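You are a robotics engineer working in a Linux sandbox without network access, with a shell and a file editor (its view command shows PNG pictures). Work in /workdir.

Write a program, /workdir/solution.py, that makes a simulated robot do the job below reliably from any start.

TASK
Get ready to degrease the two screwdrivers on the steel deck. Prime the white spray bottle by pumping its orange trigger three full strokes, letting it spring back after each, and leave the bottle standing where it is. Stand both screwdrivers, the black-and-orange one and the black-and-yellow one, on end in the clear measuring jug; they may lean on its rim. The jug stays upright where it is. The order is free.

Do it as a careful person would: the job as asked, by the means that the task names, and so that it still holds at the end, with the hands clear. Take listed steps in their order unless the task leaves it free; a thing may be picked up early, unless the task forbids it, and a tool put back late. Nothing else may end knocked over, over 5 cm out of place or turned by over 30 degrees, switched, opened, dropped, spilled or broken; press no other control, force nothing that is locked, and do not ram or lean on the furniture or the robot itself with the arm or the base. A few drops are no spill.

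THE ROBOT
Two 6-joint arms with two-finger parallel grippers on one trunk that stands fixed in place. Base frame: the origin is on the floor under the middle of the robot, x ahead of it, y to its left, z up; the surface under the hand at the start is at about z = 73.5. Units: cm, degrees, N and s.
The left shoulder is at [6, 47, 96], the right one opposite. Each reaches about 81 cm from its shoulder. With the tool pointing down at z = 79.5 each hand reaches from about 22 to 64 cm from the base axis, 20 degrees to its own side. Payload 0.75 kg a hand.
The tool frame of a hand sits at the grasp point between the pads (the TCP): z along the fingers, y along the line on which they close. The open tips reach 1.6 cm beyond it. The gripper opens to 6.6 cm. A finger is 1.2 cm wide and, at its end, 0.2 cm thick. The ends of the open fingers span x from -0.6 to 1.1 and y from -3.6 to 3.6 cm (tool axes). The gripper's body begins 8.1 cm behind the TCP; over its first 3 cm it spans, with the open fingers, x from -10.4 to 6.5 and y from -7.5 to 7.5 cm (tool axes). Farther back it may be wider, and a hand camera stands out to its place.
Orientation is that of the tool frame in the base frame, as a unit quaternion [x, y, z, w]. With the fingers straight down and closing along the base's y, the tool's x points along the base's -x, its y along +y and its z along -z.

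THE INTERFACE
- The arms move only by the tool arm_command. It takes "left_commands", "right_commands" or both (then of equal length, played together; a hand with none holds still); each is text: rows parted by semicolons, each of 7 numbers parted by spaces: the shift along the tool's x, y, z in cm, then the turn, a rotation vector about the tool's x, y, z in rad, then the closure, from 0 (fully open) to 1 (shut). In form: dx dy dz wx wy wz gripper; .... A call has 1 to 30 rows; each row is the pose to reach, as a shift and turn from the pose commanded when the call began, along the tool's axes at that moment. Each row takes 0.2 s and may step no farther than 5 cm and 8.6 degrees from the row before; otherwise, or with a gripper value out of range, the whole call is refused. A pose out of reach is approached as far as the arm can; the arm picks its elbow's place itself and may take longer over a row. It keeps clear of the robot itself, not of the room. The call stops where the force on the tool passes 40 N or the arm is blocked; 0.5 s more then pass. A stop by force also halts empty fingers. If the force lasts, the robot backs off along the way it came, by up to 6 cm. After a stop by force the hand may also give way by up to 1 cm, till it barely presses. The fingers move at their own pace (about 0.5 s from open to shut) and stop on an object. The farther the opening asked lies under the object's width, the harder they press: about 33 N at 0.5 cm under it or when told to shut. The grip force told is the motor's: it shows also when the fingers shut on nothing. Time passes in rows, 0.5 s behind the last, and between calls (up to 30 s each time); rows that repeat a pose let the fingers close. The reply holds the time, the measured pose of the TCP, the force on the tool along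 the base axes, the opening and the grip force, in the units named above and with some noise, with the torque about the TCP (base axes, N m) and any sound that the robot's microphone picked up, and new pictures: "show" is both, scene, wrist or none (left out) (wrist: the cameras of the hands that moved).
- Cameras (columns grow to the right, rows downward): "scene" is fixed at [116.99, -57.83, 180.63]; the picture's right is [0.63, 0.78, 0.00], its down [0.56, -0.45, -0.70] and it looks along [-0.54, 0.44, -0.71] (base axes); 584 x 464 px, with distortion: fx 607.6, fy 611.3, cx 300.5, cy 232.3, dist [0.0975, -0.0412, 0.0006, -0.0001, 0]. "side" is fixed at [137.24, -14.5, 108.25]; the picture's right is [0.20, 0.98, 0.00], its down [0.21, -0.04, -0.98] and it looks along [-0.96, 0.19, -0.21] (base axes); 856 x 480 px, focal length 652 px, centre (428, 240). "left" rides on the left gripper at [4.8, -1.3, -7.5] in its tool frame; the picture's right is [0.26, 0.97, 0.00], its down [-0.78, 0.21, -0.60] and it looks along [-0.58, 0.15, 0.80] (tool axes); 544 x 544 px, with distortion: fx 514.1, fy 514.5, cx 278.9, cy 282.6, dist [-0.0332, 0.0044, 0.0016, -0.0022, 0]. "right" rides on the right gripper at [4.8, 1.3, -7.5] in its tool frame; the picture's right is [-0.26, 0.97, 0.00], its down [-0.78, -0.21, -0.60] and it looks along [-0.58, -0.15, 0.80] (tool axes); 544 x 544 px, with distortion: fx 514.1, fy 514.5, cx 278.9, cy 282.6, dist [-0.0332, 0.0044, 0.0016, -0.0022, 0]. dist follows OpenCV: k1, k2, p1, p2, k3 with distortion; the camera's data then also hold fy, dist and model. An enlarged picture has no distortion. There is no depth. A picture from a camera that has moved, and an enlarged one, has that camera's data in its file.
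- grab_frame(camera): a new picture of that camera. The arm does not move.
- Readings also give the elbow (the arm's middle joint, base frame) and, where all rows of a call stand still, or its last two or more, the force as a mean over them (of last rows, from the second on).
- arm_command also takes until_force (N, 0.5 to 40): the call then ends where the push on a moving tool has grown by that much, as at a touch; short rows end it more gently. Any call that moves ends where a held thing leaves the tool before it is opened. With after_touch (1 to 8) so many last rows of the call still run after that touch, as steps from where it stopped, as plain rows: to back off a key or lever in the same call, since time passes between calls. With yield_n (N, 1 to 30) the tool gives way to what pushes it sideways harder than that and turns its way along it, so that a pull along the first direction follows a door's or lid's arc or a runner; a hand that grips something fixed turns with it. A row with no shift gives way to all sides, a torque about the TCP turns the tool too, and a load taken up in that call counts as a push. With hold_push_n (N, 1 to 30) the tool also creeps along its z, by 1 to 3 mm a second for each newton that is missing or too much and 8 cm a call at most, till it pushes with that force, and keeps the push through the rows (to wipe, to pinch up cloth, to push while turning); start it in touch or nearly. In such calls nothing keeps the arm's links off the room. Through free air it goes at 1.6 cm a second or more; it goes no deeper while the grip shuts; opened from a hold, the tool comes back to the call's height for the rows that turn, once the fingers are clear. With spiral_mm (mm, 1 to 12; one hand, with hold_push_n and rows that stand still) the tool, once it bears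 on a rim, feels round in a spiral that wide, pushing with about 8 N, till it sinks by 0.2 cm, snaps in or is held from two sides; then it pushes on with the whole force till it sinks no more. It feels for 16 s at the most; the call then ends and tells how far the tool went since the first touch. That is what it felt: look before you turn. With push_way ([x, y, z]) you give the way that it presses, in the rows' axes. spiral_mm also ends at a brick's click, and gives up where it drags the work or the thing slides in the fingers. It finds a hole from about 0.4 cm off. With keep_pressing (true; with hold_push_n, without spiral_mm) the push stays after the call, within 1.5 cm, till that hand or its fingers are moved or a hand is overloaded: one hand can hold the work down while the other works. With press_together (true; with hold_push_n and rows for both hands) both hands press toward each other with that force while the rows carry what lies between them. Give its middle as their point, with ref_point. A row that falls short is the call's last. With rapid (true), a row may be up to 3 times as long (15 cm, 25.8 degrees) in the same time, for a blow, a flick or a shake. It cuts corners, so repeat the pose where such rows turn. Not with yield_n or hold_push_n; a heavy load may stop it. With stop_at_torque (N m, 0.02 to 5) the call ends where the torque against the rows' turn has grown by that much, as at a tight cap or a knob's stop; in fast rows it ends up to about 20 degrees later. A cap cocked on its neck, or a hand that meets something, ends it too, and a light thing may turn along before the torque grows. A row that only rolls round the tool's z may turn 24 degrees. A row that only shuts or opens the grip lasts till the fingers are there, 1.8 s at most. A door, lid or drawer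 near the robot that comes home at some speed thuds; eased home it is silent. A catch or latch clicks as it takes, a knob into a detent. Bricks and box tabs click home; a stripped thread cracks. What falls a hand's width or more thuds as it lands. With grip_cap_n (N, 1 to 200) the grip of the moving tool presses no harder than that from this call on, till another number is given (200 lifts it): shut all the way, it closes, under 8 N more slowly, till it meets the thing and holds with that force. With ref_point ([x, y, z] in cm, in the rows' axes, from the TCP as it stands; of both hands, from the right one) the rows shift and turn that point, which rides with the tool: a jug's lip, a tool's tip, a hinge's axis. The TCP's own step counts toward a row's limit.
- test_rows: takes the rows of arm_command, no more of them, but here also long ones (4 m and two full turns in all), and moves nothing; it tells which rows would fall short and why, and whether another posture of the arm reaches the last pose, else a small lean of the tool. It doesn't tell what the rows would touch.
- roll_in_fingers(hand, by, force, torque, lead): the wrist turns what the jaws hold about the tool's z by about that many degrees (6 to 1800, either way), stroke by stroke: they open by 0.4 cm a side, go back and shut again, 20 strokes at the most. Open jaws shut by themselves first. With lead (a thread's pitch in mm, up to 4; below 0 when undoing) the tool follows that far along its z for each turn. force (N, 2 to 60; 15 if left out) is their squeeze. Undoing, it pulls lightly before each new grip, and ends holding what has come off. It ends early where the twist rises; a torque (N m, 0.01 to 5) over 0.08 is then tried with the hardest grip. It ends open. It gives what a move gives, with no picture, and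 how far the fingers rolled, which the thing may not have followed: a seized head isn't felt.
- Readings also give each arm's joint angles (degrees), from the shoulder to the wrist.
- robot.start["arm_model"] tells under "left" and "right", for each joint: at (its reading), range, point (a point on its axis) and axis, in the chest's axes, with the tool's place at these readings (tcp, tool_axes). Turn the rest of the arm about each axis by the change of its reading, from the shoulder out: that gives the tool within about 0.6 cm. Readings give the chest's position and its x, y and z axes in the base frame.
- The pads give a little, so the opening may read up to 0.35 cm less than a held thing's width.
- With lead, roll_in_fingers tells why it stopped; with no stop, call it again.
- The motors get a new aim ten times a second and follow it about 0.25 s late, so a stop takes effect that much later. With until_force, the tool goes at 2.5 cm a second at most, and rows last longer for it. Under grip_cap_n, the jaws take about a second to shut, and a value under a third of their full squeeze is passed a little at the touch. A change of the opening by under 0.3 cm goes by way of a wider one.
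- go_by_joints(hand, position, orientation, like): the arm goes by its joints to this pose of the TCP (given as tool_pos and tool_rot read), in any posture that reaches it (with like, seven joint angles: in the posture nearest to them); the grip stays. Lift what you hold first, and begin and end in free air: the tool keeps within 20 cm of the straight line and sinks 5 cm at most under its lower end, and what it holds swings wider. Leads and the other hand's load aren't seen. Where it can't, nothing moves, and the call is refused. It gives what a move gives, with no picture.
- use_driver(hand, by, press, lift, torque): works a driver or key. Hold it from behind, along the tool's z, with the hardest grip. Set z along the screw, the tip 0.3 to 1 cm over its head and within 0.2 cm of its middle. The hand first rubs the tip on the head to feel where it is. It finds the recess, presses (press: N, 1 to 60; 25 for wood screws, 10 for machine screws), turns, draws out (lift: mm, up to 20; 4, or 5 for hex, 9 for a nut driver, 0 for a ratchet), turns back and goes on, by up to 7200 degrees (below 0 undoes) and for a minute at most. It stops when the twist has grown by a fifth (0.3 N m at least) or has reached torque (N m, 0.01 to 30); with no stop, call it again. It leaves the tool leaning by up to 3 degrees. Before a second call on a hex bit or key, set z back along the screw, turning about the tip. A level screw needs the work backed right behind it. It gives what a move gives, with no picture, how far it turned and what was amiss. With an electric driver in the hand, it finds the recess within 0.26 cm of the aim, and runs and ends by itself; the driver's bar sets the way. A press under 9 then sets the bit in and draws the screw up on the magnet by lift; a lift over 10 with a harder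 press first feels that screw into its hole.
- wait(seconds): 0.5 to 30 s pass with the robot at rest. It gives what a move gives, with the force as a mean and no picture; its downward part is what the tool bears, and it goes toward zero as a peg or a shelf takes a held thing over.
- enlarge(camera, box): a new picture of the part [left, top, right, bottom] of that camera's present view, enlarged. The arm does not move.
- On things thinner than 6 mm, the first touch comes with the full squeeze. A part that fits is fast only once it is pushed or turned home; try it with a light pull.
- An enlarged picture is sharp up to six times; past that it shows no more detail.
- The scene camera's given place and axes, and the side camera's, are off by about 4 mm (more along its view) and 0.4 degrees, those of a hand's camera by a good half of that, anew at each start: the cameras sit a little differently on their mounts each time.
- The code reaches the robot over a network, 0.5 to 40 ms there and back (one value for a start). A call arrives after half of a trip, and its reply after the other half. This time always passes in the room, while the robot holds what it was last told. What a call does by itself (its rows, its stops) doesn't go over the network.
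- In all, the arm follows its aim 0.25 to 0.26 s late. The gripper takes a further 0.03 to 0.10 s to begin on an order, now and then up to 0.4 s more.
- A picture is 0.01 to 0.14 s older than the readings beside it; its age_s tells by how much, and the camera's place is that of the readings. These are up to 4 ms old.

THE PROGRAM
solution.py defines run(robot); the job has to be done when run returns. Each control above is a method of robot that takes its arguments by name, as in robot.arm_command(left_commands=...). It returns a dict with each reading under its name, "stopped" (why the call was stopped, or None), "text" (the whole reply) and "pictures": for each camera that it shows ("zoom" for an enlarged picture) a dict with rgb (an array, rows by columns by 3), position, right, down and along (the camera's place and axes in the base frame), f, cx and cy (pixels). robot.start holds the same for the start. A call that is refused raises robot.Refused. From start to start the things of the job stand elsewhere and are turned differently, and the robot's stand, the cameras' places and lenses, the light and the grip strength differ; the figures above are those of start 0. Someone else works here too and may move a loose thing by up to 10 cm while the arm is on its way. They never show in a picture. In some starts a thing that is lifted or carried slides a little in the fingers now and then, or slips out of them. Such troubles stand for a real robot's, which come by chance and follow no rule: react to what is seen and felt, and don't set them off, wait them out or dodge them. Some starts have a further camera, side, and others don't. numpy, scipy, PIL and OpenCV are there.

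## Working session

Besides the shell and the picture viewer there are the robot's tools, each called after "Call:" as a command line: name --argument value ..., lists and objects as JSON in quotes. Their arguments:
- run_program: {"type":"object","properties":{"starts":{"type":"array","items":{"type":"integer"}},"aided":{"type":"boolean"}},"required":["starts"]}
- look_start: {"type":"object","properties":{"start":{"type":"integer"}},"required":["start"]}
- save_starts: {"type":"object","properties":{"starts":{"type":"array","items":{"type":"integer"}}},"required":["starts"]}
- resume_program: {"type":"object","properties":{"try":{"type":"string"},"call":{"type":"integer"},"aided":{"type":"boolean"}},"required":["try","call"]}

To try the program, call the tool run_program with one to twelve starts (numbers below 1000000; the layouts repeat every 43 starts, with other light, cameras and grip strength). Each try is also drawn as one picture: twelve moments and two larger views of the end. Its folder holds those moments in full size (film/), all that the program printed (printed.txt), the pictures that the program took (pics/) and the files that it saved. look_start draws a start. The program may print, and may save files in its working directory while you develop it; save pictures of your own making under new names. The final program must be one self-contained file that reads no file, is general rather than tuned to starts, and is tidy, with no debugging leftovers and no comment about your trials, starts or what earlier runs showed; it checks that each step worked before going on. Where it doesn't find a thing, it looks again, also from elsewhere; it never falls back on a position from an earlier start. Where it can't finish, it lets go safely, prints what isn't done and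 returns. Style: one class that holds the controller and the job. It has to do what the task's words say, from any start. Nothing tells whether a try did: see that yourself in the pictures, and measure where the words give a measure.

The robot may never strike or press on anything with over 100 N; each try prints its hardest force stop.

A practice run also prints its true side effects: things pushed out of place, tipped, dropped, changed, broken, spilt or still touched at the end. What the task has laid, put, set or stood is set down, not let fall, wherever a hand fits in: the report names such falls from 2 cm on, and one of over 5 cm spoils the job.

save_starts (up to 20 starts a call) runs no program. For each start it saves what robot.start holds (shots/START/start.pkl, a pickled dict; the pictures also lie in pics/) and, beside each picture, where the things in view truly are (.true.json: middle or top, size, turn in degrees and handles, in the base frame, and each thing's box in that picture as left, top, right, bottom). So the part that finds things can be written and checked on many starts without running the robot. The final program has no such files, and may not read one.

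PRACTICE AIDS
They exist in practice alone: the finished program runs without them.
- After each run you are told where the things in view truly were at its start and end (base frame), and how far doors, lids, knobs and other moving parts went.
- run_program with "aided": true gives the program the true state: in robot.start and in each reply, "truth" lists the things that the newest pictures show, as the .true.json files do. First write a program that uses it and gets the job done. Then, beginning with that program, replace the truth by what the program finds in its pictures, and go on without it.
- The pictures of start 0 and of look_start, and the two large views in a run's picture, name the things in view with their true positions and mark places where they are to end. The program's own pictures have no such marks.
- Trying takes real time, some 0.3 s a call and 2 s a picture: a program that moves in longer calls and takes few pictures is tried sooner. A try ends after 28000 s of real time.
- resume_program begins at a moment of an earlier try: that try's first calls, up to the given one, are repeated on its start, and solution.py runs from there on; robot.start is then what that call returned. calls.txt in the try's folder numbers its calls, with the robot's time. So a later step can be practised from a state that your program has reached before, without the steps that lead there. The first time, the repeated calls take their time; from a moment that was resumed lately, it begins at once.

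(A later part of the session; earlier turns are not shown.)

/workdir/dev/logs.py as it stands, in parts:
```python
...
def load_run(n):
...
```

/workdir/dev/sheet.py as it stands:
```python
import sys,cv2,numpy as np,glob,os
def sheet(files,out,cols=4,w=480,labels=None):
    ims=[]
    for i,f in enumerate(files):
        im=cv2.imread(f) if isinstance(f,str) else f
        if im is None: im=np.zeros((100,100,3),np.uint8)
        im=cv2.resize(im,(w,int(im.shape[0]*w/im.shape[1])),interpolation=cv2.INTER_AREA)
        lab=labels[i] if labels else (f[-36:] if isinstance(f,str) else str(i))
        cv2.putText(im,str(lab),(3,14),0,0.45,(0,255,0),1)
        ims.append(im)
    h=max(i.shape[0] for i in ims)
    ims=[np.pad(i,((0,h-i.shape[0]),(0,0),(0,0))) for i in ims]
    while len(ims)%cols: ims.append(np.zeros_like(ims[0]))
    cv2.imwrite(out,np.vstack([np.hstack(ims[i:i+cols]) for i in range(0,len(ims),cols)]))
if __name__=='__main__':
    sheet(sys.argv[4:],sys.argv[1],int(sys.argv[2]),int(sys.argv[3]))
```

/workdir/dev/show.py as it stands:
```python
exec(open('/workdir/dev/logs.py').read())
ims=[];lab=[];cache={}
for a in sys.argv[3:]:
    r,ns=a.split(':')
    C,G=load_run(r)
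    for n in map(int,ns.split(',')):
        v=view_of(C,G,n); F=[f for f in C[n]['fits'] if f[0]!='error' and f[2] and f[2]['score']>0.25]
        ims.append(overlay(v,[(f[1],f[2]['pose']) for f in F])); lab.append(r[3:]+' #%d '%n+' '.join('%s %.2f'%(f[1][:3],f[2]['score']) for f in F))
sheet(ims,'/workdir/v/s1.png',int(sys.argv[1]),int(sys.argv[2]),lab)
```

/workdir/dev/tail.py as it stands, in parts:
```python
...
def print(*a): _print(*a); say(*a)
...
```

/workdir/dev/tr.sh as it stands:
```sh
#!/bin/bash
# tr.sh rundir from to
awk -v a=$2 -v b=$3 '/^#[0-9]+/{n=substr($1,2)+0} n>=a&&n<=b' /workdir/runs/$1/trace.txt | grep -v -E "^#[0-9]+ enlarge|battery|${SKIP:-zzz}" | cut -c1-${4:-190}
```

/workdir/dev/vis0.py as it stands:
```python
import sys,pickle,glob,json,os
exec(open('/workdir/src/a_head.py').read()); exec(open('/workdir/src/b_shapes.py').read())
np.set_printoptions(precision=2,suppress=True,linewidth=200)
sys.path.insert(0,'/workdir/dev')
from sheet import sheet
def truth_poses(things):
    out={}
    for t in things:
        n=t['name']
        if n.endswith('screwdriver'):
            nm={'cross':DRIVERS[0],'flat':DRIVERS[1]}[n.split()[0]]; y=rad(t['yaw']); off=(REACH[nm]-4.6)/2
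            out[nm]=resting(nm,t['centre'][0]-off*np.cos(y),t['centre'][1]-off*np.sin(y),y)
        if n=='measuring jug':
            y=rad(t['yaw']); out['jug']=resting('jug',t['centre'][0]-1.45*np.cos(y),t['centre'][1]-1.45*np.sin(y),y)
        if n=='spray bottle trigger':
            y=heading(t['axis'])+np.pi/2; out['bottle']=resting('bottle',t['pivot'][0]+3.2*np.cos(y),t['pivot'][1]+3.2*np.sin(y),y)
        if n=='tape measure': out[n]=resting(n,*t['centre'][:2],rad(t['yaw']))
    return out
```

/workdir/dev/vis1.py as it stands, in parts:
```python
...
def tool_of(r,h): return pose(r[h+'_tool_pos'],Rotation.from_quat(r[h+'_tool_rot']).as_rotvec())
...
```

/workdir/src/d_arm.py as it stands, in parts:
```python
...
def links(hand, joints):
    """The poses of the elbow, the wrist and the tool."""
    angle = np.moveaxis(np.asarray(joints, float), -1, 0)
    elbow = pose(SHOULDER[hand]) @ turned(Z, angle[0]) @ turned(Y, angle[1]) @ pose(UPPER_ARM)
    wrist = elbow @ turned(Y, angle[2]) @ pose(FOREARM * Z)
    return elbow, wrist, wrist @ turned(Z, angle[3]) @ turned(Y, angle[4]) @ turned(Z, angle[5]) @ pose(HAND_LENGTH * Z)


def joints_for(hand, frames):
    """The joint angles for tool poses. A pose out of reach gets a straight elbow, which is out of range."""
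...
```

```bash
cd /workdir && ls runs | tail -20; dev/tr.sh runs/012_start3 95 160 220
```

```text
007_start12
008_start12
009_start12
010_start12
011_start0
011_start16
011_start2
011_start5
012_start1
012_start10
012_start11
012_start13
012_start14
012_start15
012_start3
012_start4
012_start5
012_start7
012_start8
012_start9awk: fatal: cannot open file `/workdir/runs/runs/012_start3/trace.txt' for reading: No such file or directory
```

```bash
cd /workdir && dev/tr.sh 012_start3 110 165 220; cat runs/012_start3/printed.txt
```

```text
    sight orange screwdriver score 0.49 shown 1.00 [51.97  1.16 75.02] yaw -56 [-0.71  0.42  0.18] 
    sight yellow screwdriver score 0.83 shown 1.00 [42.3  -1.25 75.02] yaw 93 [ 0.11 -0.49  0.04] 
    sight yellow screwdriver score 0.90 shown 1.00 [42.41 -1.28 75.02] yaw 92 [ 0.61 -0.78  0.03] 
    sight tape measure score 0.89 shown 1.00 [ 51.09 -37.19  73.5 ] yaw 90 [-0.21 -0.09 -0.  ] 
    sight tape measure score 0.82 shown 1.00 [ 51.03 -37.23  73.5 ] yaw 90 [ 0.04  0.06 -0.01] 
    sight_standing orange screwdriver score 0.82 shown 1.00 [53.66 -7.08 89.3 ] yaw -23 [-0.01 -0.03 -0.05] [ 0.39 -1.79  0.34]
STEP park ['left']
STEP park ['right']
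STEP park ['left']
STEP park ['right']
STEP stand ['yellow screwdriver']
#114 grab_frame scene
    sight bottle score 0.83 shown 1.00 [56.23 14.7  73.5 ] yaw 82 [-0.77  0.7   0.21] 
    sight bottle score 0.90 shown 1.00 [56.18 14.62 73.5 ] yaw 83 [-1.05  0.42  0.23] 
    sight jug score 0.70 shown 1.00 [57.99 -7.05 73.5 ] yaw 0 [-0.01 -0.05  0.  ] 
    sight jug score 0.70 shown 1.00 [58.06 -7.22 73.5 ] yaw -0 [-0.18  0.09 -0.  ] 
    sight yellow screwdriver score 0.84 shown 1.00 [42.3  -1.24 75.02] yaw 94 [ 0.13 -0.49  0.03] 
    sight yellow screwdriver score 0.91 shown 1.00 [42.41 -1.28 75.02] yaw 92 [ 0.61 -0.8   0.03] 
    sight tape measure score 0.86 shown 1.00 [ 51.09 -37.19  73.5 ] yaw 90 [-0.21 -0.09  0.  ] 
    sight tape measure score 0.81 shown 1.00 [ 51.04 -37.23  73.5 ] yaw 90 [ 0.05  0.06 -0.01] 
#118 pick yellow right m 32.2 way -1 tilt 15 roll -9 g -2.2 o 6.6
#119 t143 r 17 [40.47 -9.84 87.3 ] miss [-0.13  0.12  0.14] o 6.61 0.0 F [-9.9, -10.9, 1.8]
#120 grab_frame scene
    sight bottle score 0.82 shown 1.00 [56.23 14.69 73.5 ] yaw 82 [-0.77  0.69  0.21] 
    sight bottle score 0.90 shown 1.00 [56.18 14.62 73.5 ] yaw 83 [-1.05  0.44  0.23] 
    sight jug score 0.73 shown 1.00 [57.96 -7.05 73.5 ] yaw 0 [-0.04 -0.05  0.  ] 
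    sight jug score 0.70 shown 1.00 [58.07 -7.21 73.5 ] yaw -0 [-0.14  0.08 -0.  ] 
    sight yellow screwdriver score 0.78 shown 1.00 [42.32 -1.24 75.02] yaw 94 [-0.04 -0.5   0.02] 
    sight yellow screwdriver score 0.85 shown 1.00 [42.42 -1.28 75.02] yaw 92 [ 0.6  -0.8   0.03] 
    sight tape measure score 0.86 shown 1.00 [ 51.08 -37.19  73.5 ] yaw 90 [-0.22 -0.09  0.  ] 
    sight tape measure score 0.79 shown 1.00 [ 51.04 -37.23  73.5 ] yaw 90 [ 0.06  0.05 -0.13] 
#125 grab_frame right
    sight yellow screwdriver score 0.90 shown 1.00 [42.16 -1.51 74.73] yaw 95 [ 0.72 -0.1   0.01] 
#126 t147 r 8 [41.56 -5.54 81.  ] miss [0.06 0.04 0.11] o 6.61 0.0 F [-11.0, -14.9, 2.3]
#127 grab_frame right
    track yellow screwdriver score 0.88 shown 1.00 [42.42 -1.49 74.92] yaw 95 [0.27 0.02 0.16] [-0.45  0.27 -0.15]
#128 t150 r 10 [42.42 -3.38 76.48] miss [0.06 0.18 0.04] o 6.61 0.1 F [-10.5, -13.0, 6.1]
#130 t154 r 13 [42.25 -3.51 84.05] miss [-0.22 -0.22 -0.44] o 3.1 33.1 F [1.4, 1.3, -9.0]
#131 grab_frame right
      truth flat screwdriver [42.1, 5.0, 82.5] 92.0 1 [80.8, 84.2] [[42.3, -1.0, 82.5]]
    match yellow screwdriver score 0.82 shown 1.00 [42.26 -1.62 82.51] yaw 94 [-0.12  0.07 -0.03] [ 0.04  0.3  -0.01]
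    load [-1.59  0.07  1.85] change [0.1  0.08 0.03] [-0.04  0.29 -0.05]
#132 grab_frame scene
    sight bottle score 0.83 shown 1.00 [56.24 14.7  73.5 ] yaw 82 [-0.76  0.7   0.21] 
      truth flat screwdriver [42.1, 5.0, 82.5] 92.0 1 [80.9, 84.2] [[42.3, -1.0, 82.5]]
    sight bottle score 0.90 shown 1.00 [56.18 14.62 73.5 ] yaw 83 [-1.06  0.42  0.23] 
    sight jug score 0.74 shown 1.00 [57.99 -7.06 73.5 ] yaw 0 [-0.01 -0.06  0.  ] 
    sight jug score 0.68 shown 1.00 [58.06 -7.21 73.5 ] yaw 0 [ 0.06 -0.15  0.  ] 
    sight tape measure score 0.88 shown 1.00 [ 51.09 -37.19  73.5 ] yaw 90 [-0.21 -0.09 -0.  ] 
      truth flat screwdriver [42.1, 5.0, 82.6] 92.0 1 [80.9, 84.2] [[42.3, -1.0, 82.6]]
    sight tape measure score 0.82 shown 1.00 [ 51.04 -37.23  73.5 ] yaw 90 [ 0.05  0.06 -0.01] 
#137 t166 r 42 [ 58.65 -11.61 109.  ] miss [-0.19  0.04 -0.46] o 3.1 32.9 F [3.0, 1.8, 3.7]
#138 grab_frame right
      truth flat screwdriver [58.6, -8.5, 101.1] 108.0 99 [90.2, 112.1] [[59.1, -9.8, 107.0]]
    match yellow screwdriver score 0.79 shown 1.00 [ 59.11  -9.79 107.37] yaw 94 [-0.02 -0.06  0.05] [0.4  2.21 0.29]
    load [-1.53 -0.01  1.96] change [-0.03 -0.1  -0.11] [-0.31  2.11 -0.77]
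#139 grab_frame scene
      truth flat screwdriver [58.6, -8.5, 101.1] 109.0 99 [90.2, 112.0] [[59.1, -9.8, 107.0]]
    sight bottle score 0.81 shown 1.00 [56.24 14.67 73.5 ] yaw 82 [-0.76  0.67  0.21] 
    sight bottle score 0.90 shown 1.00 [56.18 14.62 73.5 ] yaw 83 [-1.06  0.45  0.23] 
      truth flat screwdriver [58.6, -8.5, 101.1] 109.0 99 [90.1, 112.0] [[59.1, -9.8, 106.9]]
    sight tape measure score 0.87 shown 1.00 [ 51.08 -37.19  73.5 ] yaw 89 [-0.22 -0.09 -0.01] 
    sight tape measure score 0.84 shown 1.00 [ 51.04 -37.23  73.5 ] yaw 90 [ 0.06  0.05 -0.14] 
#143 grab_frame right
    match yellow screwdriver score 0.78 shown 1.00 [ 59.1   -9.77 107.31] yaw 94 [-0.05 -0.01  0.02] [ 0.08 -0.11 -0.04]
    load [-1.59 -0.02  1.98] change [ 0.06 -0.01  0.  ] [-0.09 -0.1   0.03]
    sight_rim jug score 0.66 shown 0.17 [59.01 -6.58 73.44] yaw 0 [ 1.    0.6  -0.06] [0.04 0.2  0.  ]
Trouble: the jug is not to be seen under the screwdriver.
  (at #144 in stand)
STEP recover ['left']
STEP recover ['right']
STEP check_grip ['right']
STEP stand ['yellow screwdriver']
#145 grab_frame right
    match yellow screwdriver score 0.80 shown 1.00 [ 59.1   -9.77 107.3 ] yaw 94 [-0.01  0.01 -0.  ] [0.06 0.02 0.05]
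    load [-1.59 -0.01  1.98] change [0.01 0.01 0.  ] [-0.05  0.01 -0.07]
#146 grab_frame scene
      truth flat screwdriver [58.6, -8.5, 101.0] 109.0 99 [90.1, 112.0] [[59.1, -9.8, 106.9]]
    sight bottle score 0.81 shown 1.00 [56.24 14.67 73.5 ] yaw 82 [-0.76  0.67  0.21] 
    sight bottle score 0.90 shown 1.00 [56.18 14.62 73.5 ] yaw 83 [-1.06  0.45  0.23] 
    sight jug score 0.46 shown 1.00 [58.09 -7.22 73.5 ] yaw -0 [-0.68  2.03 -0.  ] 
    sight tape measure score 0.84 shown 1.00 [ 51.07 -37.17  73.5 ] yaw 90 [-0.23 -0.07 -0.01] 
    sight tape measure score 0.81 shown 1.00 [ 51.03 -37.23  73.5 ] yaw 90 [ 0.06  0.04 -0.14] 
#150 t171 l 14 [ 26.61  11.74 105.97] miss [-0.39 -0.26 -0.03] o 6.59 0.0 F [-7.0, 15.5, -8.1]
#151 grab_frame left
      truth flat screwdriver [58.6, -8.5, 100.9] 109.0 99 [90.0, 111.9] [[59.1, -9.8, 106.8]]
    sight bottle score 0.91 shown 0.15 [58.5  15.32 74.55] yaw 85 [-0.38 -0.17 -0.11] 
    sight jug score 0.58 shown 1.00 [59.71 -6.38 74.87] yaw -0 [-2.8  -0.15 -0.  ] 
#152 t176 l 17 [ 46.9   35.56 106.55] miss [-0.1  -0.44  0.55] o 6.59 0.0 F [-12.6, 1.9, -4.3]
#153 grab_frame left
      truth flat screwdriver [58.6, -8.5, 100.8] 110.0 98 [89.9, 111.8] [[59.1, -9.8, 106.7]]
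    sight bottle score 0.89 shown 1.00 [56.52 17.17 72.61] yaw 83 [ 0.93 -1.48 -0.12] 
    sight jug score 0.41 shown 1.00 [58.03 -4.76 71.48] yaw -0 [ 0.3  -3.56 -0.  ] 
#154 t180 l 16 [ 27.12  37.48 105.88] miss [ 0.12 -0.52 -0.12] o 6.59 0.0 F [11.8, -3.1, 7.2]
#155 grab_frame left
      truth flat screwdriver [58.6, -8.5, 100.7] 110.0 98 [89.8, 111.7] [[59.2, -9.8, 106.6]]
#155 searched ['jug'] missing {'jug', 'yellow screwdriver'}
Trouble: the jug was not found.
  (at #155 in stand)
STEP recover ['left']
#156 t183 l 6 [ 27.04  44.65 106.06] miss [ 0.04 -0.35  0.06] o 6.59 0.0 F [9.3, -3.0, 3.3]
STEP recover ['right']
STEP check_grip ['right']
STEP stand ['yellow screwdriver']
#157 grab_frame right
      truth flat screwdriver [58.6, -8.5, 100.7] 110.0 98 [89.8, 111.6] [[59.2, -9.8, 106.6]]
    match yellow screwdriver score 0.78 shown 1.00 [ 59.15  -9.85 106.97] yaw 95 [ 0.05 -0.03 -0.06] [ 0.19 -0.03 -0.11]
    load [-1.54 -0.04  1.92] change [-0.07 -0.02  0.05] [-0.22 -0.02  0.06]
#158 grab_frame scene
      truth flat screwdriver [58.6, -8.5, 100.7] 110.0 98 [89.8, 111.6] [[59.2, -9.8, 106.5]]
    sight bottle score 0.82 shown 1.00 [56.24 14.67 73.5 ] yaw 82 [-0.76  0.67  0.21] 
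    sight bottle score 0.90 shown 1.00 [56.18 14.62 73.5 ] yaw 83 [-1.06  0.45  0.23] 
    sight tape measure score 0.84 shown 1.00 [ 51.08 -37.17  73.5 ] yaw 90 [-0.22 -0.07 -0.  ] 
      truth flat screwdriver [58.6, -8.5, 100.7] 110.0 98 [89.7, 111.6] [[59.2, -9.8, 106.5]]
    sight tape measure score 0.81 shown 1.00 [ 51.04 -37.23  73.5 ] yaw 90 [ 0.06  0.04 -0.14] 
#161 t187 l 13 [ 26.67  11.73 105.8 ] miss [-0.33 -0.27 -0.2 ] o 6.59 0.0 F [-8.6, 14.4, -9.3]
#162 grab_frame left
      truth flat screwdriver [58.6, -8.5, 100.6] 111.0 98 [89.7, 111.6] [[59.2, -9.8, 106.5]]
    sight bottle score 0.88 shown 0.13 [58.55 15.27 74.5 ] yaw 85 [-0.14 -0.21 -0.09] 
    sight jug score 0.56 shown 1.00 [59.67 -6.46 74.85] yaw -0 [-3.4   0.29 -0.  ] 
#163 t192 l 17 [ 47.02  35.58 106.48] miss [ 0.02 -0.42  0.48] o 6.59 0.2 F [-16.7, 3.3, -8.7]
#164 grab_frame left
      truth flat screwdriver [58.7, -8.6, 100.6] 111.0 98 [89.6, 111.5] [[59.2, -9.8, 106.4]]
    sight bottle score 0.88 shown 0.99 [56.57 17.23 72.62] yaw 83 [ 1.02 -1.57 -0.12] 
#165 t196 l 16 [ 27.17  37.61 105.89] miss [ 0.17 -0.39 -0.11] o 6.59 0.0 F [7.8, -5.3, 5.4]
#61 pick orange right m 28.3 way -1 tilt -15 roll 9 g -1.5 o 6.6
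#118 pick yellow right m 32.2 way -1 tilt 15 roll -9 g -2.2 o 6.6
Trouble: the jug is not to be seen under the screwdriver.
  (at #144 in stand)
#155 searched ['jug'] missing {'jug', 'yellow screwdriver'}
Trouble: the jug was not found.
  (at #155 in stand)
#166 searched ['jug'] missing {'jug', 'yellow screwdriver'}
Trouble: the jug was not found.
  (at #166 in stand)
#177 searched ['jug'] missing {'jug', 'yellow screwdriver'}
Trouble: the jug was not found.
  (at #177 in stand)
#206 pick yellow right m 32.0 way -1 tilt 15 roll 0 g -2.0 o 6.6
Trouble: the jug is not to be seen under the screwdriver.
  (at #231 in stand)
#242 searched ['jug'] missing {'jug', 'yellow screwdriver'}
Trouble: the jug was not found.
  (at #242 in stand)
#254 searched ['jug'] missing {'jug', 'yellow screwdriver'}
Trouble: the jug was not found.
  (at #254 in stand)
#266 searched ['jug'] missing {'jug', 'yellow screwdriver'}
Trouble: the jug was not found.
  (at #266 in stand)
#296 pick yellow right m 32.0 way -1 tilt 15 roll 0 g -2.0 o 6.6
Trouble: the jug is not to be seen under the screwdriver.
  (at #325 in stand)
#336 searched ['jug'] missing {'jug', 'yellow screwdriver'}
Trouble: the jug was not found.
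  (at #336 in stand)
#348 searched ['jug'] missing {'jug', 'yellow screwdriver'}
Trouble: the jug was not found.
  (at #348 in stand)
#360 searched ['jug'] missing {'jug', 'yellow screwdriver'}
Trouble: the jug was not found.
  (at #360 in stand)
Not done: the yellow screwdriver is not seen standing in the jug.
```

```bash
cd /workdir && python3 dev/show.py 3 520 012_start3:132,134,139,143,144,151
```

```text
(no output)
```

View /workdir/v/s1.png

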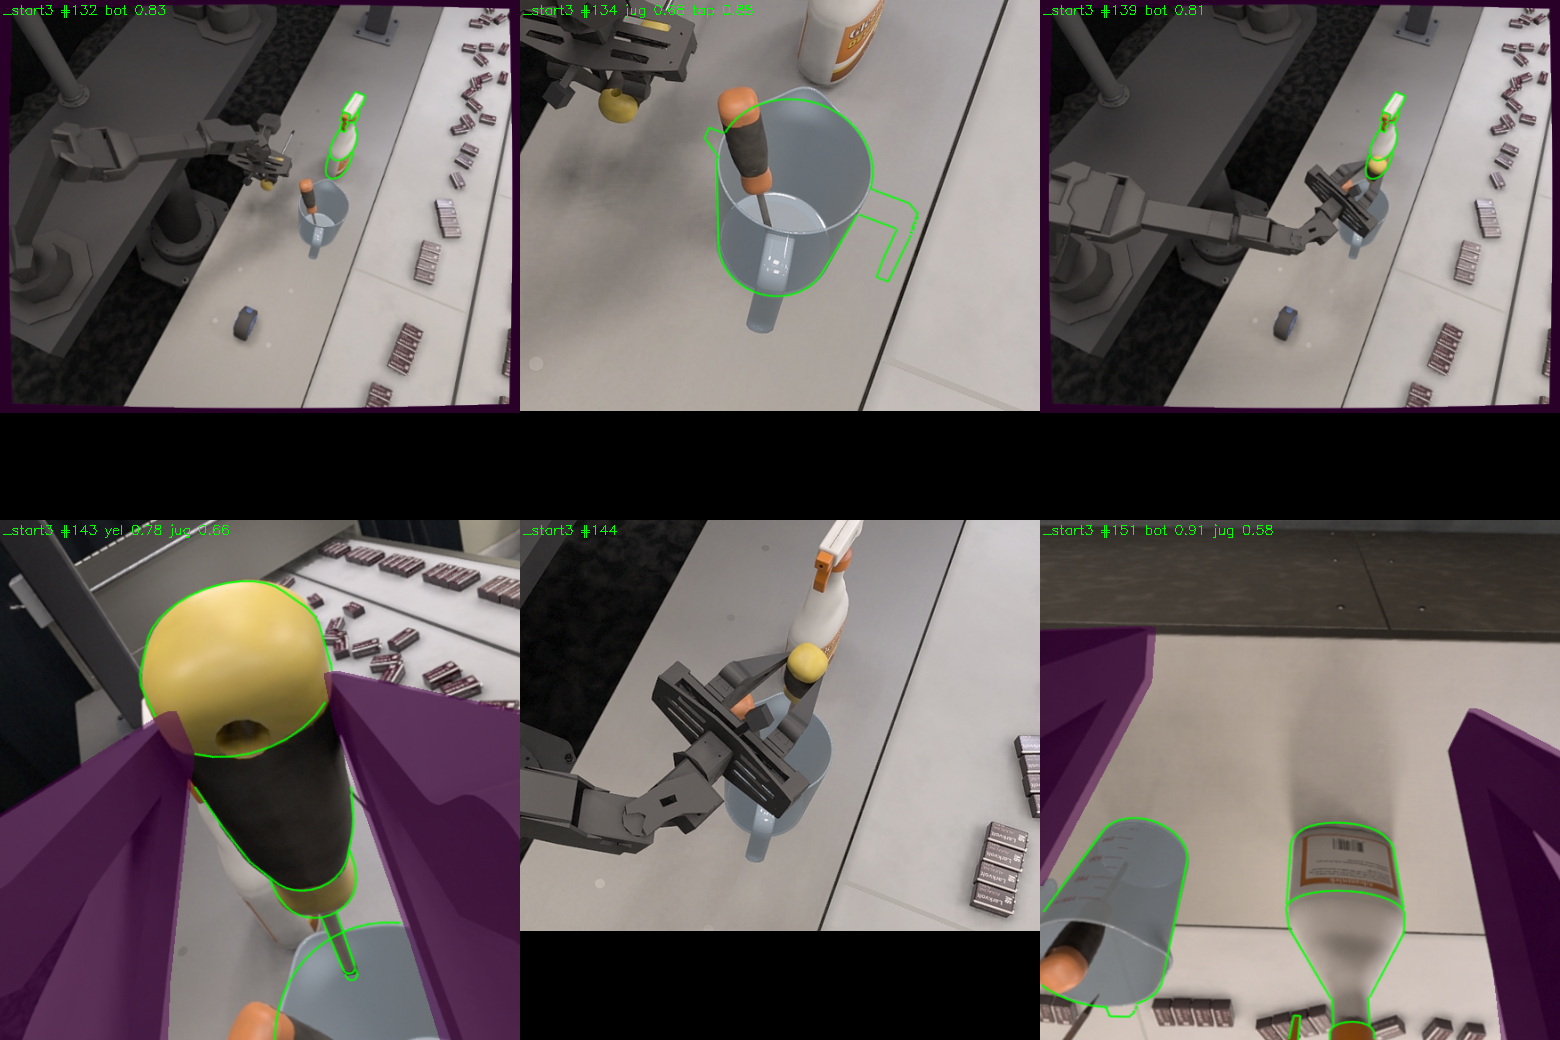

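```bash
cd /workdir && cat runs/012_start9/printed.txt; SKIP='tape measure|sight bottle' dev/tr.sh 012_start9 150 225 200
```

```text
#16 searched ['bottle', 'jug', 'orange', 'yellow', 'tape m'] missing set()
#68 pick orange right m 31.9 way -1 tilt 27 roll -8 g -2.6 o 6.6
#124 pick yellow left m 26.8 way -1 tilt 0 roll 0 g -1.8 o 6.6
Trouble: the way to the yellow screwdriver is no longer free.
  (at #133 in stand)
#140 pick yellow left m 27.0 way -1 tilt -15 roll -9 g -1.5 o 6.6
Trouble: the yellow screwdriver was lost from sight.
  (at #150 in stand)
#158 pick yellow left m 27.0 way -1 tilt -15 roll -9 g -1.5 o 6.6
Trouble: the yellow screwdriver is not where it was.
  (at #166 in stand)
#173 pick yellow left m -18.8 way -1 tilt -15 roll 9 g -0.3 o 6.6
Trouble: the jug is not where it was.
  (at #206 in stand)
#210 STOP stopped in row 7 (left hand): the force on the tool passed its limit at 47 N (the readings are from after the 
Trouble: the left arm was stopped: stopped in row 7 (left hand): the force on the tool passed its limit at 47 N (the readings are from after the stop); the commanded pose is now the measured one.
  (at #210 in lay_down)
#212 slid [-0.1 -0.3  1. ] [-0. -9. -2.]
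#237 searched ['yellow'] missing set()
#250 pick yellow left m 31.8 way -1 tilt 15 roll 0 g -2.0 o 6.6
Done.
#150 grab_frame left
      truth flat screwdriver [41.7, 5.6, 75.0] 172.0 0 [73.5, 76.6] [[47.7, 4.7, 75.0]]
    track yellow screwdriver score 0.00 shown 1.00 [43.42  8.61 75.05] yaw 170 [0. 0. 0.] [0. 0. 0.]
Trouble: the yellow screwdriver was lost from sight.
  (at #150 in stand)
STEP recover ['left']
#151 t201 l 12 [45.5   7.45 88.85] miss [-0.17 -0.33  0.12] o 6.6 0.1 F [-2.9, 3.6, -8.4]
#153 t209 l 34 [ 27.09  44.74 106.1 ] miss [ 0.09 -0.26  0.1 ] o 6.6 0.0 F [10.5, -2.5, 6.3]
STEP recover ['right']
STEP stand ['yellow screwdriver']
#154 grab_frame scene
    sight jug score 0.75 shown 1.00 [60.05  3.9  73.5 ] yaw -0 [ 1.38 -0.77 -0.  ] 
    sight jug score 0.73 shown 1.00 [60.25  3.92 73.5 ] yaw 0 [ 1.54 -0.64  0.  ] 
#158 pick yellow left m 27.0 way -1 tilt -15 roll -9 g -1.5 o 6.6
#160 t222 l 34 [46.09  7.66 88.83] miss [-0.06 -0.    0.11] o 6.6 0.1 F [-14.8, 18.4, -0.8]
#161 grab_frame scene
    sight jug score 0.75 shown 1.00 [60.04  3.88 73.5 ] yaw -0 [-0.46 -0.12 -0.  ] 
    sight jug score 0.74 shown 1.00 [60.25  3.92 73.5 ] yaw 0 [-0.54  0.04  0.  ] 
#166 grab_frame left
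    sight yellow screwdriver score 0.90 shown 1.00 [48.2   4.55 75.36] yaw 170 [ 0.14 -0.27 -0.01] 
Trouble: the yellow screwdriver is not where it was.
  (at #166 in stand)
STEP recover ['left']
#168 t232 l 34 [ 27.09  44.71 106.1 ] miss [ 0.09 -0.29  0.1 ] o 6.6 0.1 F [11.9, -1.9, 6.4]
STEP recover ['right']
STEP stand ['yellow screwdriver']
#169 grab_frame scene
    sight jug score 0.74 shown 1.00 [60.05  3.9  73.5 ] yaw -0 [ 1.38 -0.76 -0.  ] 
    sight jug score 0.72 shown 1.00 [60.24  3.94 73.5 ] yaw 0 [ 1.44 -0.72  0.  ] 
#173 pick yellow left m -18.8 way -1 tilt -15 roll 9 g -0.3 o 6.6
#175 t245 l 49 [50.22  8.35 88.89] miss [-0.1  -0.21  0.22] o 6.59 0.0 F [1.0, -4.1, 5.5]
#176 grab_frame scene
      truth spray bottle trigger [52.2, 16.4, 96.0] [[52.3, 15.8, 95.5]] -0.0
    sight jug score 0.73 shown 1.00 [60.08  3.89 73.5 ] yaw 0 [ 0.08 -0.36  0.  ] 
      truth spray bottle trigger [52.2, 16.4, 96.0] [[52.2, 15.8, 95.5]] -0.0
    sight jug score 0.73 shown 1.00 [60.23  3.96 73.5 ] yaw 0 [ 0.15 -0.18  0.  ] 
#181 grab_frame left
    sight yellow screwdriver score 0.89 shown 1.00 [47.96  4.8  74.98] yaw 170 [ 0.09 -0.19 -0.01] 
#182 t248 l 8 [48.04  6.22 81.29] miss [0.31 0.26 0.13] o 6.6 0.0 F [2.9, -2.0, 5.4]
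#183 grab_frame left
    track yellow screwdriver score 0.83 shown 1.00 [47.68  4.45 75.15] yaw 170 [-0.27 -0.33  0.13] [-0.36 -0.47 -0.35]
#184 t252 l 10 [48.12  4.6  76.46] miss [ 0.21 -0.03  0.11] o 6.6 0.1 F [-14.1, 14.5, 5.4]
#186 t256 l 13 [48.25  4.54 84.39] miss [ 0.02 -0.01 -0.12] o 3.34 23.2 F [-2.3, 3.0, -9.7]
#187 grab_frame left
      truth flat screwdriver [41.7, 5.6, 82.9] 172.0 0 [81.3, 84.5] [[47.7, 4.8, 82.9]]
    match yellow screwdriver score 0.73 shown 1.00 [47.6   4.36 83.03] yaw 171 [-0.11  0.04 -0.03] [ 0.08  1.18 -0.74]
    load [-1.04  0.05  1.11] change [ 0.09  0.05 -0.  ] [0.12 1.04 0.93]
#188 grab_frame scene
      truth flat screwdriver [41.7, 5.5, 82.9] 172.0 1 [81.3, 84.5] [[47.7, 4.7, 82.9]]
    sight jug score 0.79 shown 1.00 [60.05  3.89 73.5 ] yaw 0 [ 0.05 -0.11  0.  ] 
      truth flat screwdriver [41.7, 5.5, 82.9] 172.0 1 [81.3, 84.6] [[47.7, 4.7, 82.9]]
    sight jug score 0.74 shown 1.00 [60.25  3.92 73.5 ] yaw 0 [ 0.7  -0.46  0.  ] 
#193 t270 l 53 [ 51.97   5.98 100.66] miss [-4.09  0.13 -7.43] o 3.31 22.8 F [-10.6, 13.2, 5.1]
#194 grab_frame left
      truth flat screwdriver [55.1, 7.3, 93.7] -3.0 96 [82.9, 104.5] [[54.5, 7.3, 99.7]]
    match yellow screwdriver score 0.72 shown 1.00 [ 53.32   5.66 100.13] yaw -2 [-0.03 -0.01 -0.07] [-0.04  3.03  1.48]
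    load [-1.01  0.01  1.09] change [-0.03 -0.04  0.01] [-0.28  3.24 -0.91]
#195 grab_frame scene
    sight jug score 0.73 shown 1.00 [60.09  3.89 73.5 ] yaw -0 [ 0.34 -0.11 -0.  ] 
    sight jug score 0.71 shown 1.00 [60.29  3.9  73.5 ] yaw 0 [ 0.7  -0.49  0.  ] 
      truth flat screwdriver [55.1, 7.3, 93.7] -3.0 96 [82.9, 104.6] [[54.5, 7.3, 99.7]]
#199 grab_frame left
    match yellow screwdriver score 0.71 shown 1.00 [ 53.33   5.65 100.16] yaw -2 [0.02 0.01 0.02] [0.37 0.07 0.06]
    load [-0.99  0.02  1.12] change [-0.03  0.01 -0.02] [-0.37  0.06  0.02]
    sight jug score 0.74 shown 1.00 [60.22  3.9  73.5 ] yaw 0 [ 0.51 -0.54  0.  ] 
    seek yellow screwdriver score 0.78 shown 1.00 [ 55.41   6.97 100.25] yaw -6 [ 0.07 -0.18  0.1 ] [-0.67  1.11 -0.09]
    error [-1.55 -1.   -0.03] handle-jug [-4.81  3.03 26.75]
#201 t274 l 8 [ 49.58   4.78 100.96] miss [-4.29  0.34 -7.05] o 3.28 22.9 F [-2.6, 4.0, -9.3]
#202 t277 l 8 [ 49.68   4.63 100.53] miss [-4.19  0.19 -7.48] o 3.28 23.3 F [-11.3, 14.6, 3.2]
#203 t279 l 8 [ 50.17   4.78 100.6 ] miss [-3.7   0.34 -7.41] o 3.28 23.2 F [-11.6, 14.5, 3.0]
#204 t282 l 8 [ 50.6    5.08 100.68] miss [-3.27  0.64 -7.33] o 3.31 23.2 F [-11.0, 15.1, 4.2]
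#205 grab_frame left
      truth cross screwdriver [56.3, 6.7, 82.8] 107.0 84 [73.0, 92.6] [[57.2, 3.9, 87.7]]
      truth jug -62.0
      truth flat screwdriver [53.5, 6.4, 93.6] -2.0 95 [82.8, 104.4] [[53.0, 6.4, 99.6]]
      truth measuring jug [56.3, 5.9, 80.7] -62.0 0 [73.5, 88.0] [[60.0, -1.2, 81.5]]
    match yellow screwdriver score 0.67 shown 1.00 [ 51.78   4.79 100.05] yaw -1 [-0.04  0.01 -0.2 ] [ 0.41  1.46 -0.3 ]
    match yellow screwdriver score 0.32 shown 1.00 [ 52.28   4.69 100.18] yaw 160 [-0.87 -0.03 -0.01] [ 0.41  4.32 -0.46]
    match yellow screwdriver score 0.38 shown 1.00 [ 52.12   4.73 100.22] yaw 152 [ 0.34 -0.01  0.58] [ 0.08 11.51  0.06]
    match yellow screwdriver score 0.04 shown 0.57 [51.64  4.85 98.27] yaw 159 [-0.05  0.04  0.54] [ 0.16  4.08 -0.33]
    match yellow screwdriver score 0.67 shown 1.00 [ 51.81   4.78 100.06] yaw -0 [-1.5   0.01 -0.41] [ 0.38 15.7  -0.29]
    match yellow screwdriver score 0.66 shown 1.00 [ 51.78   4.79 100.05] yaw 0 [-0.04  0.01 -0.2 ] [ 0.39 16.24 -0.06]
    match yellow screwdriver score 0.04 shown 0.86 [52.01  4.79 98.28] yaw 128 [-0.15  0.06  0.29] [-0.46  2.34  0.69]
    match yellow screwdriver score 0.68 shown 1.00 [ 51.8    4.78 100.06] yaw -2 [-1.52  0.   -0.42] [ 0.34  1.42 -0.44]
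    match yellow screwdriver score 0.67 shown 1.00 [ 51.78   4.79 100.05] yaw -1 [-0.04  0.01 -0.2 ] [ 0.41  1.46 -0.3 ]
    match yellow screwdriver score 0.65 shown 1.00 [ 51.75   4.8  100.  ] yaw -4 [ 1.37  0.   -0.09] [ 0.23  3.48 -0.52]
    match yellow screwdriver score 0.55 shown 1.00 [ 51.65   4.83 100.25] yaw -3 [-1.29 -0.02 -0.5 ] [ -0.13 -13.3   -0.61]
    match yellow screwdriver score 0.67 shown 1.00 [ 51.79   4.79 100.05] yaw -1 [-0.04  0.01 -0.19] [  0.06 -13.45  -0.35]
    match yellow screwdriver score 0.63 shown 1.00 [51.74  4.8  99.99] yaw -4 [ 1.37  0.   -0.11] [  0.18 -11.31  -0.58]
    match yellow screwdriver score 0.14 shown 0.56 [ 51.23   4.84 101.65] yaw -9 [-0.34  0.01 -0.1 ] [-0.   -4.62  0.1 ]
    match yellow screwdriver score 0.40 shown 1.00 [ 52.22   4.72 100.32] yaw -5 [-0.15 -0.03  0.15] [  0.21 -18.33   0.35]
    match yellow screwdriver score 0.34 shown 1.00 [ 52.61   4.66 100.24] yaw -8 [ 0.91 -0.04  0.14] [ 0.03 -9.22  0.17]
    load [-0.99  0.03  0.96] change [ 0.04 -0.02  0.15] [-0.27  1.31  0.74]
    sight_rim jug score 0.08 shown 0.07 [58.56 -0.23 73.37] yaw 0 [-0.11 -0.16 -0.1 ] [ 0.02 -0.01 -0.01]
      truth cross screwdriver [56.3, 6.6, 82.8] 107.0 84 [73.0, 92.6] [[57.2, 3.9, 87.7]]
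      truth measuring jug [56.3, 5.9, 80.7] -62.0 0 [73.5, 88.0] [[60.1, -1.2, 81.5]]
    sight jug score 0.67 shown 1.00 [56.49  6.76 73.5 ] yaw 0 [-1.39  0.66  0.  ] 
Trouble: the jug is not where it was.
  (at #206 in stand)
STEP recover ['left']
STEP check_grip ['left']
STEP recover ['right']
STEP lay_down ['left']
#207 grab_frame left
    match yellow screwdriver score 0.66 shown 1.00 [ 51.8    4.79 100.05] yaw -1 [-0.  0. -0.] [0.26 0.   0.2 ]
    match yellow screwdriver score 0.36 shown 1.00 [ 52.09   4.73 100.3 ] yaw 159 [-0.81 -0.03  0.02] [ 0.04  5.58 -0.1 ]
    match yellow screwdriver score 0.63 shown 1.00 [ 51.92   4.74 100.02] yaw 0 [-0.05  0.02  0.13] [ 0.23 28.42  0.04]
    match yellow screwdriver score 0.05 shown 0.59 [51.71  4.83 98.23] yaw 157 [-0.14  0.04  0.62] [-0.17  6.02  0.16]
    match yellow screwdriver score 0.65 shown 1.00 [ 51.82   4.78 100.06] yaw -1 [-1.48 -0.   -0.23] [ 0.3  14.63  0.03]
    match yellow screwdriver score 0.66 shown 1.00 [ 51.82   4.78 100.06] yaw -1 [-0.    0.    0.02] [ 0.25 14.72  0.05]
    match yellow screwdriver score 0.02 shown 0.98 [52.09  4.71 98.34] yaw 114 [-0.15  0.03  0.44] [ 0.33  4.15 -0.73]
    match yellow screwdriver score 0.51 shown 1.00 [ 51.64   4.83 100.34] yaw 1 [-1.12 -0.02 -0.33] [ 0.25 -1.91  0.07]
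    match yellow screwdriver score 0.66 shown 1.00 [ 51.8    4.79 100.05] yaw -1 [-0.  0. -0.] [0.26 0.   0.2 ]
    match yellow screwdriver score 0.55 shown 1.00 [51.86  4.76 99.85] yaw -5 [1.23 0.01 0.12] [ 0.08  2.69 -0.18]
    match yellow screwdriver score 0.64 shown 1.00 [ 51.69   4.83 100.12] yaw -5 [-1.42 -0.02 -0.32] [ -0.04 -13.29  -0.39]
    match yellow screwdriver score 0.66 shown 1.00 [ 51.8    4.79 100.05] yaw -1 [-0.01  0.   -0.01] [  0.25 -14.81   0.14]
    match yellow screwdriver score 0.64 shown 1.00 [ 51.77   4.8  100.  ] yaw -5 [ 1.4  -0.01  0.1 ] [ -0.02 -12.74  -0.23]
    match yellow screwdriver score 0.13 shown 0.55 [ 50.98   4.89 101.72] yaw -10 [-0.1   0.02 -0.15] [ 0.12 -4.9   0.55]
    match yellow screwdriver score 0.30 shown 1.00 [ 52.19   4.75 100.21] yaw -10 [-0.42 -0.07  0.12] [ 0.12 -8.23  0.13]
    match yellow screwdriver score 0.12 shown 1.00 [52.    4.73 99.14] yaw -10 [ 0.19  0.02 -0.61] [ -0.24 -11.48  -0.22]
    load [-0.99  0.03  0.96] change [ 0. -0.  0.] [-0.26  0.21 -0.09]
#209 t300 l 32 [35.34 19.21 79.73] miss [-3.42  3.43 -4.4 ] o 3.3 22.9 F [-9.8, 11.7, 3.4]
#210 STOP stopped in row 7 (left hand): the force on the tool passed its limit at 47 N (the readings are from after the 
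#210 t302 l 9 [33.41 21.77 75.34] miss [-5.35  5.99 -1.79] o 3.12 23.1 F [3.2, -7.2, 3.6]
Trouble: the left arm was stopped: stopped in row 7 (left hand): the force on the tool passed its limit at 47 N (the readings are from after the stop); the commanded pose is now the measured one.
  (at #210 in lay_down)
STEP recover ['left']
STEP check_grip ['left']
#211 t305 l 9 [36.24 19.   80.37] miss [ 0.9  -0.21  0.64] o 3.12 23.0 F [-2.8, 3.6, -9.3]
STEP park ['right']
STEP lay_down ['left']
#212 grab_frame left
      truth flat screwdriver [35.9, 12.6, 80.9] -92.0 20 [77.4, 84.5] [[36.1, 18.6, 80.0]]
    match yellow screwdriver score 0.71 shown 1.00 [36.17 18.26 80.18] yaw -94 [ 0.37 -0.08 -0.79] [ 0.34 -9.29  0.38]
    load [-0.76 -0.07 -0.  ] change [-0.07 -0.28  0.95] [-0.34 -9.06 -2.1 ]
#212 slid [-0.1 -0.3  1. ] [-0. -9. -2.]
#213 t315 l 7 [38.94 30.03 83.11] miss [-0.07  0.31 -0.19] o 3.12 23.2 F [11.6, -9.8, -7.9]
#214 t318 l 11 [39.58 29.4  76.57] miss [ 0.57 -0.32  0.27] o 3.12 23.0 F [-9.7, 8.5, 4.6]
#215 t319 l 4 [39.17 30.02 76.4 ] miss [0.16 0.3  0.1 ] o 3.12 23.1 F [1.9, -0.9, 2.7]
#216 t321 l 5 [39.69 29.21 75.7 ] miss [ 0.68 -0.51  0.1 ] o 3.12 22.9 F [-10.6, 8.3, 4.1]
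#217 t323 l 5 [39.49 29.4  75.52] miss [ 0.48 -0.32  0.62] o 3.12 22.8 F [5.5, -6.5, 10.2]
#218 t324 l 1 [39.49 29.4  75.53] miss [ 0.   -0.    0.01] o 3.12 22.5 F [3.9, -4.4, 4.8]
    touched at 0.23423626739651127
#219 grab_frame scene
      truth flat screwdriver [39.5, 23.1, 75.4] -88.0 22 [72.9, 77.8] [[39.3, 29.1, 75.1]]
#221 t329 l 11 [38.36 26.86 82.23] miss [ 0.25 -0.16  0.26] o 5.23 0.0 F [-1.2, 4.0, -9.6]
#222 t333 l 16 [ 26.83  45.39 105.71] miss [-0.17  0.39 -0.29] o 5.23 0.0 F [11.0, -1.2, 5.2]
#224 grab_frame scene
      truth flat screwdriver [39.5, 23.0, 75.0] -88.0 22 [72.9, 77.1] [[39.2, 29.1, 75.0]]
    sight jug score 0.70 shown 1.00 [56.34  6.74 73.5 ] yaw -0 [-1.16  1.41 -0.  ] 
```

```bash
cd /workdir && cat > dev/j.py <<'EOF'
exec(open('/workdir/dev/logs.py').read())
C,G=load_run(sys.argv[1]); h=sys.argv[2]
for n in range(int(sys.argv[3]),int(sys.argv[4])+1):
    c=C[n]
    if c['control']!='arm_command' or h+'_commands' not in c['args']: continue
    T=tool_of(c,h)
    print(n,len(c['args'][h+'_commands'].split(';')),'read',c[h+'_joint angles'],'ik',np.degrees(joints_for(h,T)).round(1),T[:3,3], 'elbow',c[h+'_elbow'], links(h,joints_for(h,T))[0][:3,3])
    if len(sys.argv)>5: print('    ',c['text'][:int(sys.argv[5])])
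print(C[0]['arm_model'][h])
EOF
python3 dev/j.py 012_start9 left 184 213 260
```

```text
184 11 read [46.2, 50.0, 0.0, 71.7, -5.0, 36.4, -139.5] ik [-46.2  49.9  71.8   5.1  36.4 139.4] [48.12  4.6  76.46] elbow [24.53, 27.71, 110.46] [ 24.54  27.66 110.75]
     time_s: 251.5
left_tool_pos: [48.12, 4.6, 76.46]
left_tool_rot: [0.978, -0.078, 0.16, 0.106]
left_wrist_force: [-14.1, 14.5, 5.4]
left_ft_torque: [0.25, 0.28, 0.07]
left_opening: 6.6
left_gripper_force: 0.1
left_joint angles: [46.2, 50.0, 0.0, 71.7, -5.0, 36.4
185 3 read [46.2, 50.0, 0.0, 71.6, -5.2, 36.3, -139.5] ik [-46.1  50.   71.6   5.1  36.4 139.6] [48.23  4.55 76.51] elbow [24.8, 27.62, 110.67] [ 24.57  27.67 110.72]
     time_s: 252.8
left_tool_pos: [48.23, 4.55, 76.51]
left_tool_rot: [0.978, -0.079, 0.161, 0.107]
left_wrist_force: [-7.2, 8.2, 5.0]
left_mean force: [-10.64, 10.92, 4.65]
left_ft_torque: [0.26, 0.26, 0.06]
left_opening: 3.34
left_gripper_force: 23.5
left_joint a
186 14 read [46.2, 42.4, 0.0, 69.6, -4.5, 46.1, -140.6] ik [-46.2  42.4  69.6   4.4  46.1 140.6] [48.25  4.54 84.39] elbow [23.19, 29.52, 114.07] [ 23.04  29.23 114.14]
     time_s: 256.2
left_tool_pos: [48.25, 4.54, 84.39]
left_tool_rot: [0.978, -0.079, 0.161, 0.105]
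left_wrist_force: [-2.3, 3.0, -9.7]
left_ft_torque: [-0.23, -0.34, -0.03]
left_opening: 3.34
left_gripper_force: 23.2
left_joint angles: [46.2, 42.4, 0.0, 69.6, -4.5
192 30 read [107.4, -42.3, 0.0, 76.6, -98.7, 70.5, -45.5] ik [-106.5  -42.4   76.7   97.8   69.8   45.4] [ 23.01  39.01 154.09] elbow [10.6, 62.24, 122.04] [ 10.49  62.19 122.17]
     time_s: 264.2
left_tool_pos: [23.01, 39.01, 154.09]
left_tool_rot: [0.447, 0.349, 0.413, 0.713]
left_wrist_force: [1.9, 0.7, -14.4]
left_ft_torque: [-0.04, -0.18, -0.29]
left_opening: 3.33
left_gripper_force: 22.9
left_joint angles: [107.4, -42.3, 0.0, 76.6, -
193 24 read [52.5, 42.1, 0.0, 92.3, -143.4, 74.8, -29.1] ik [-52.5  42.1  92.4 143.4  74.7  29. ] [ 51.97   5.98 100.66] elbow [21.15, 27.49, 114.27] [ 20.93  27.55 114.28]
     time_s: 270.0
left_tool_pos: [51.97, 5.98, 100.66]
left_tool_rot: [0.556, -0.078, 0.822, 0.09]
left_wrist_force: [-10.6, 13.2, 5.1]
left_ft_torque: [0.14, 0.42, -0.08]
left_opening: 3.31
left_gripper_force: 22.8
left_joint angles: [52.5, 42.1, 0.0, 92.3, -143.
201 10 read [55.8, 39.8, 0.0, 94.6, -140.1, 74.3, -30.6] ik [-55.8  39.8  94.6 140.   74.3  30.6] [ 49.58   4.78 100.96] elbow [19.62, 27.33, 114.98] [ 19.36  27.31 115.22]
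     time_s: 274.2
left_tool_pos: [49.58, 4.78, 100.96]
left_tool_rot: [0.57, -0.081, 0.812, 0.095]
left_wrist_force: [-2.6, 4.0, -9.3]
left_ft_torque: [-0.13, -0.36, 0.1]
left_opening: 3.28
left_gripper_force: 22.9
left_joint angles: [55.8, 39.8, 0.0, 94.6, -140.1
202 10 read [55.9, 40.3, 0.0, 94.2, -139.9, 73.9, -31.0] ik [-55.8  40.2  94.3 139.9  73.7  30.9] [ 49.68   4.63 100.53] elbow [19.2, 27.17, 114.78] [ 19.43  27.2  115.05]
     time_s: 276.7
left_tool_pos: [49.68, 4.63, 100.53]
left_tool_rot: [0.574, -0.085, 0.809, 0.093]
left_wrist_force: [-11.3, 14.6, 3.2]
left_ft_torque: [-0.04, -0.27, 0.14]
left_opening: 3.28
left_gripper_force: 23.3
left_joint angles: [55.9, 40.3, 0.0, 94.2, -13
203 10 read [55.3, 40.6, 0.0, 93.6, -140.2, 73.6, -31.4] ik [-55.3  40.6  93.5 140.   73.7  31.4] [ 50.17   4.78 100.6 ] elbow [19.68, 27.01, 114.96] [ 19.68  27.21 114.89]
     time_s: 279.3
left_tool_pos: [50.17, 4.78, 100.6]
left_tool_rot: [0.572, -0.084, 0.811, 0.088]
left_wrist_force: [-11.6, 14.5, 3.0]
left_ft_torque: [-0.11, -0.26, 0.16]
left_opening: 3.28
left_gripper_force: 23.2
left_joint angles: [55.3, 40.6, 0.0, 93.6, -140
204 9 read [54.8, 40.6, 0.0, 93.3, -140.1, 73.3, -31.4] ik [-54.8  40.5  93.4 140.1  73.1  31.3] [ 50.6    5.08 100.68] elbow [19.86, 27.34, 114.82] [ 19.84  27.38 114.95]
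     time_s: 281.6
left_tool_pos: [50.6, 5.08, 100.68]
left_tool_rot: [0.574, -0.082, 0.81, 0.087]
left_wrist_force: [-11.0, 15.1, 4.2]
left_ft_torque: [-0.03, -0.12, 0.03]
left_opening: 3.31
left_gripper_force: 23.2
left_joint angles: [54.8, 40.6, 0.0, 93.3, -140.
208 27 read [54.4, 10.3, 0.0, 113.8, -34.9, 64.9, -31.2] ik [-54.3  10.3 113.7  34.8  64.9  31.3] [34.67 24.76 90.62] elbow [12.42, 37.95, 124.38] [ 12.54  37.89 124.45]
     time_s: 298.3
left_tool_pos: [34.67, 24.76, 90.62]
left_tool_rot: [0.755, 0.598, 0.27, -0.021]
left_wrist_force: [-7.0, 7.8, 0.3]
left_ft_torque: [0.23, -0.05, -0.05]
left_opening: 3.3
left_gripper_force: 23.2
left_joint angles: [54.4, 10.3, 0.0, 113.8, -34.9,
209 8 read [51.8, 29.8, 0.0, 102.9, -21.0, 55.5, -27.5] ik [-51.8  29.8 103.   21.   55.5  27.4] [35.34 19.21 79.73] elbow [18.66, 31.43, 119.09] [ 18.41  31.21 119.07]
     time_s: 300.4
left_tool_pos: [35.34, 19.21, 79.73]
left_tool_rot: [0.713, 0.683, 0.154, -0.039]
left_wrist_force: [-9.8, 11.7, 3.4]
left_ft_torque: [0.34, 0.24, 0.14]
left_opening: 3.3
left_gripper_force: 22.9
left_joint angles: [51.8, 29.8, 0.0, 102.9, -21.0,
210 11 read [52.1, 33.2, 0.0, 109.1, -23.9, 49.5, -24.1] ik [-52.1  33.2 109.   23.7  49.5  24.2] [33.41 21.77 75.34] elbow [19.08, 30.04, 117.81] [ 19.17  30.1  117.83]
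     time_s: 302.2
left_tool_pos: [33.41, 21.77, 75.34]
left_tool_rot: [0.718, 0.674, 0.162, -0.063]
left_wrist_force: [3.2, -7.2, 3.6]
left_ft_torque: [0.19, 0.2, 0.1]
left_opening: 3.12
left_gripper_force: 23.1
left_joint angles: [52.1, 33.2, 0.0, 109.1, -23.9, 4
211 10 read [50.4, 29.2, 0.0, 102.1, -19.4, 54.9, -28.9] ik [-50.4  29.1 102.1  19.4  54.9  28.9] [36.24 19.   80.37] elbow [18.52, 31.55, 119.19] [ 18.63  31.75 119.31]
     time_s: 304.8
left_tool_pos: [36.24, 19.0, 80.37]
left_tool_rot: [0.708, 0.692, 0.14, -0.027]
left_wrist_force: [-2.8, 3.6, -9.3]
left_ft_torque: [-0.2, -0.19, -0.11]
left_opening: 3.12
left_gripper_force: 23.0
left_joint angles: [50.4, 29.2, 0.0, 102.1, -19.4
213 8 read [38.7, 20.5, 0.0, 112.3, -26.5, 55.6, -31.6] ik [-38.7  20.5 112.4  26.5  55.5  31.6] [38.94 30.03 83.11] elbow [18.41, 37.0, 121.85] [ 18.54  36.95 122.02]
     time_s: 314.7
left_tool_pos: [38.94, 30.03, 83.11]
left_tool_rot: [0.676, 0.711, 0.183, -0.06]
left_wrist_force: [11.6, -9.8, -7.9]
left_ft_torque: [-0.37, -0.18, -0.01]
left_opening: 3.12
left_gripper_force: 23.2
left_joint angles: [38.7, 20.5, 0.0, 112.3, -2
{'at': [-44.85, 5.11, 0.0, 104.74, -0.02, 72.19, -44.8], 'range': [[-175.0, 175.0], [-104.0, 70.0], [0.0, 0.0], [2.0, 178.0], [-175.0, 175.0], [-105.0, 126.0], [-175.0, 175.0]], 'point': [[6.0, 47.0, -4.8], [6.0, 47.0, 0.0], [6.0, 47.0, 0.0], [12.1, 53.07, 29.35], [25.43, 66.34, 22.56], [32.1, 72.97, 19.17], [31.84, 72.71, 8.7]], 'axis': [[0.0, 0.0, -1.0], [-0.7053, 0.7089, 0.0], [0.0, 0.0, 0.0], [-0.7053, 0.7089, 0.0], [-0.6668, -0.6634, 0.3395], [-0.7052, 0.709, 0.0004], [0.0254, 0.0247, 0.9994]], 'slides': [False, False, False, False, False, False, False], 'tcp': [31.6, 72.48, -0.8], 'tool_axes': [[-0.9997, -0.0013, 0.0247], [-0.0019, 0.9997, -0.0247], [-0.0246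, -0.0247, -0.9994]]}
```

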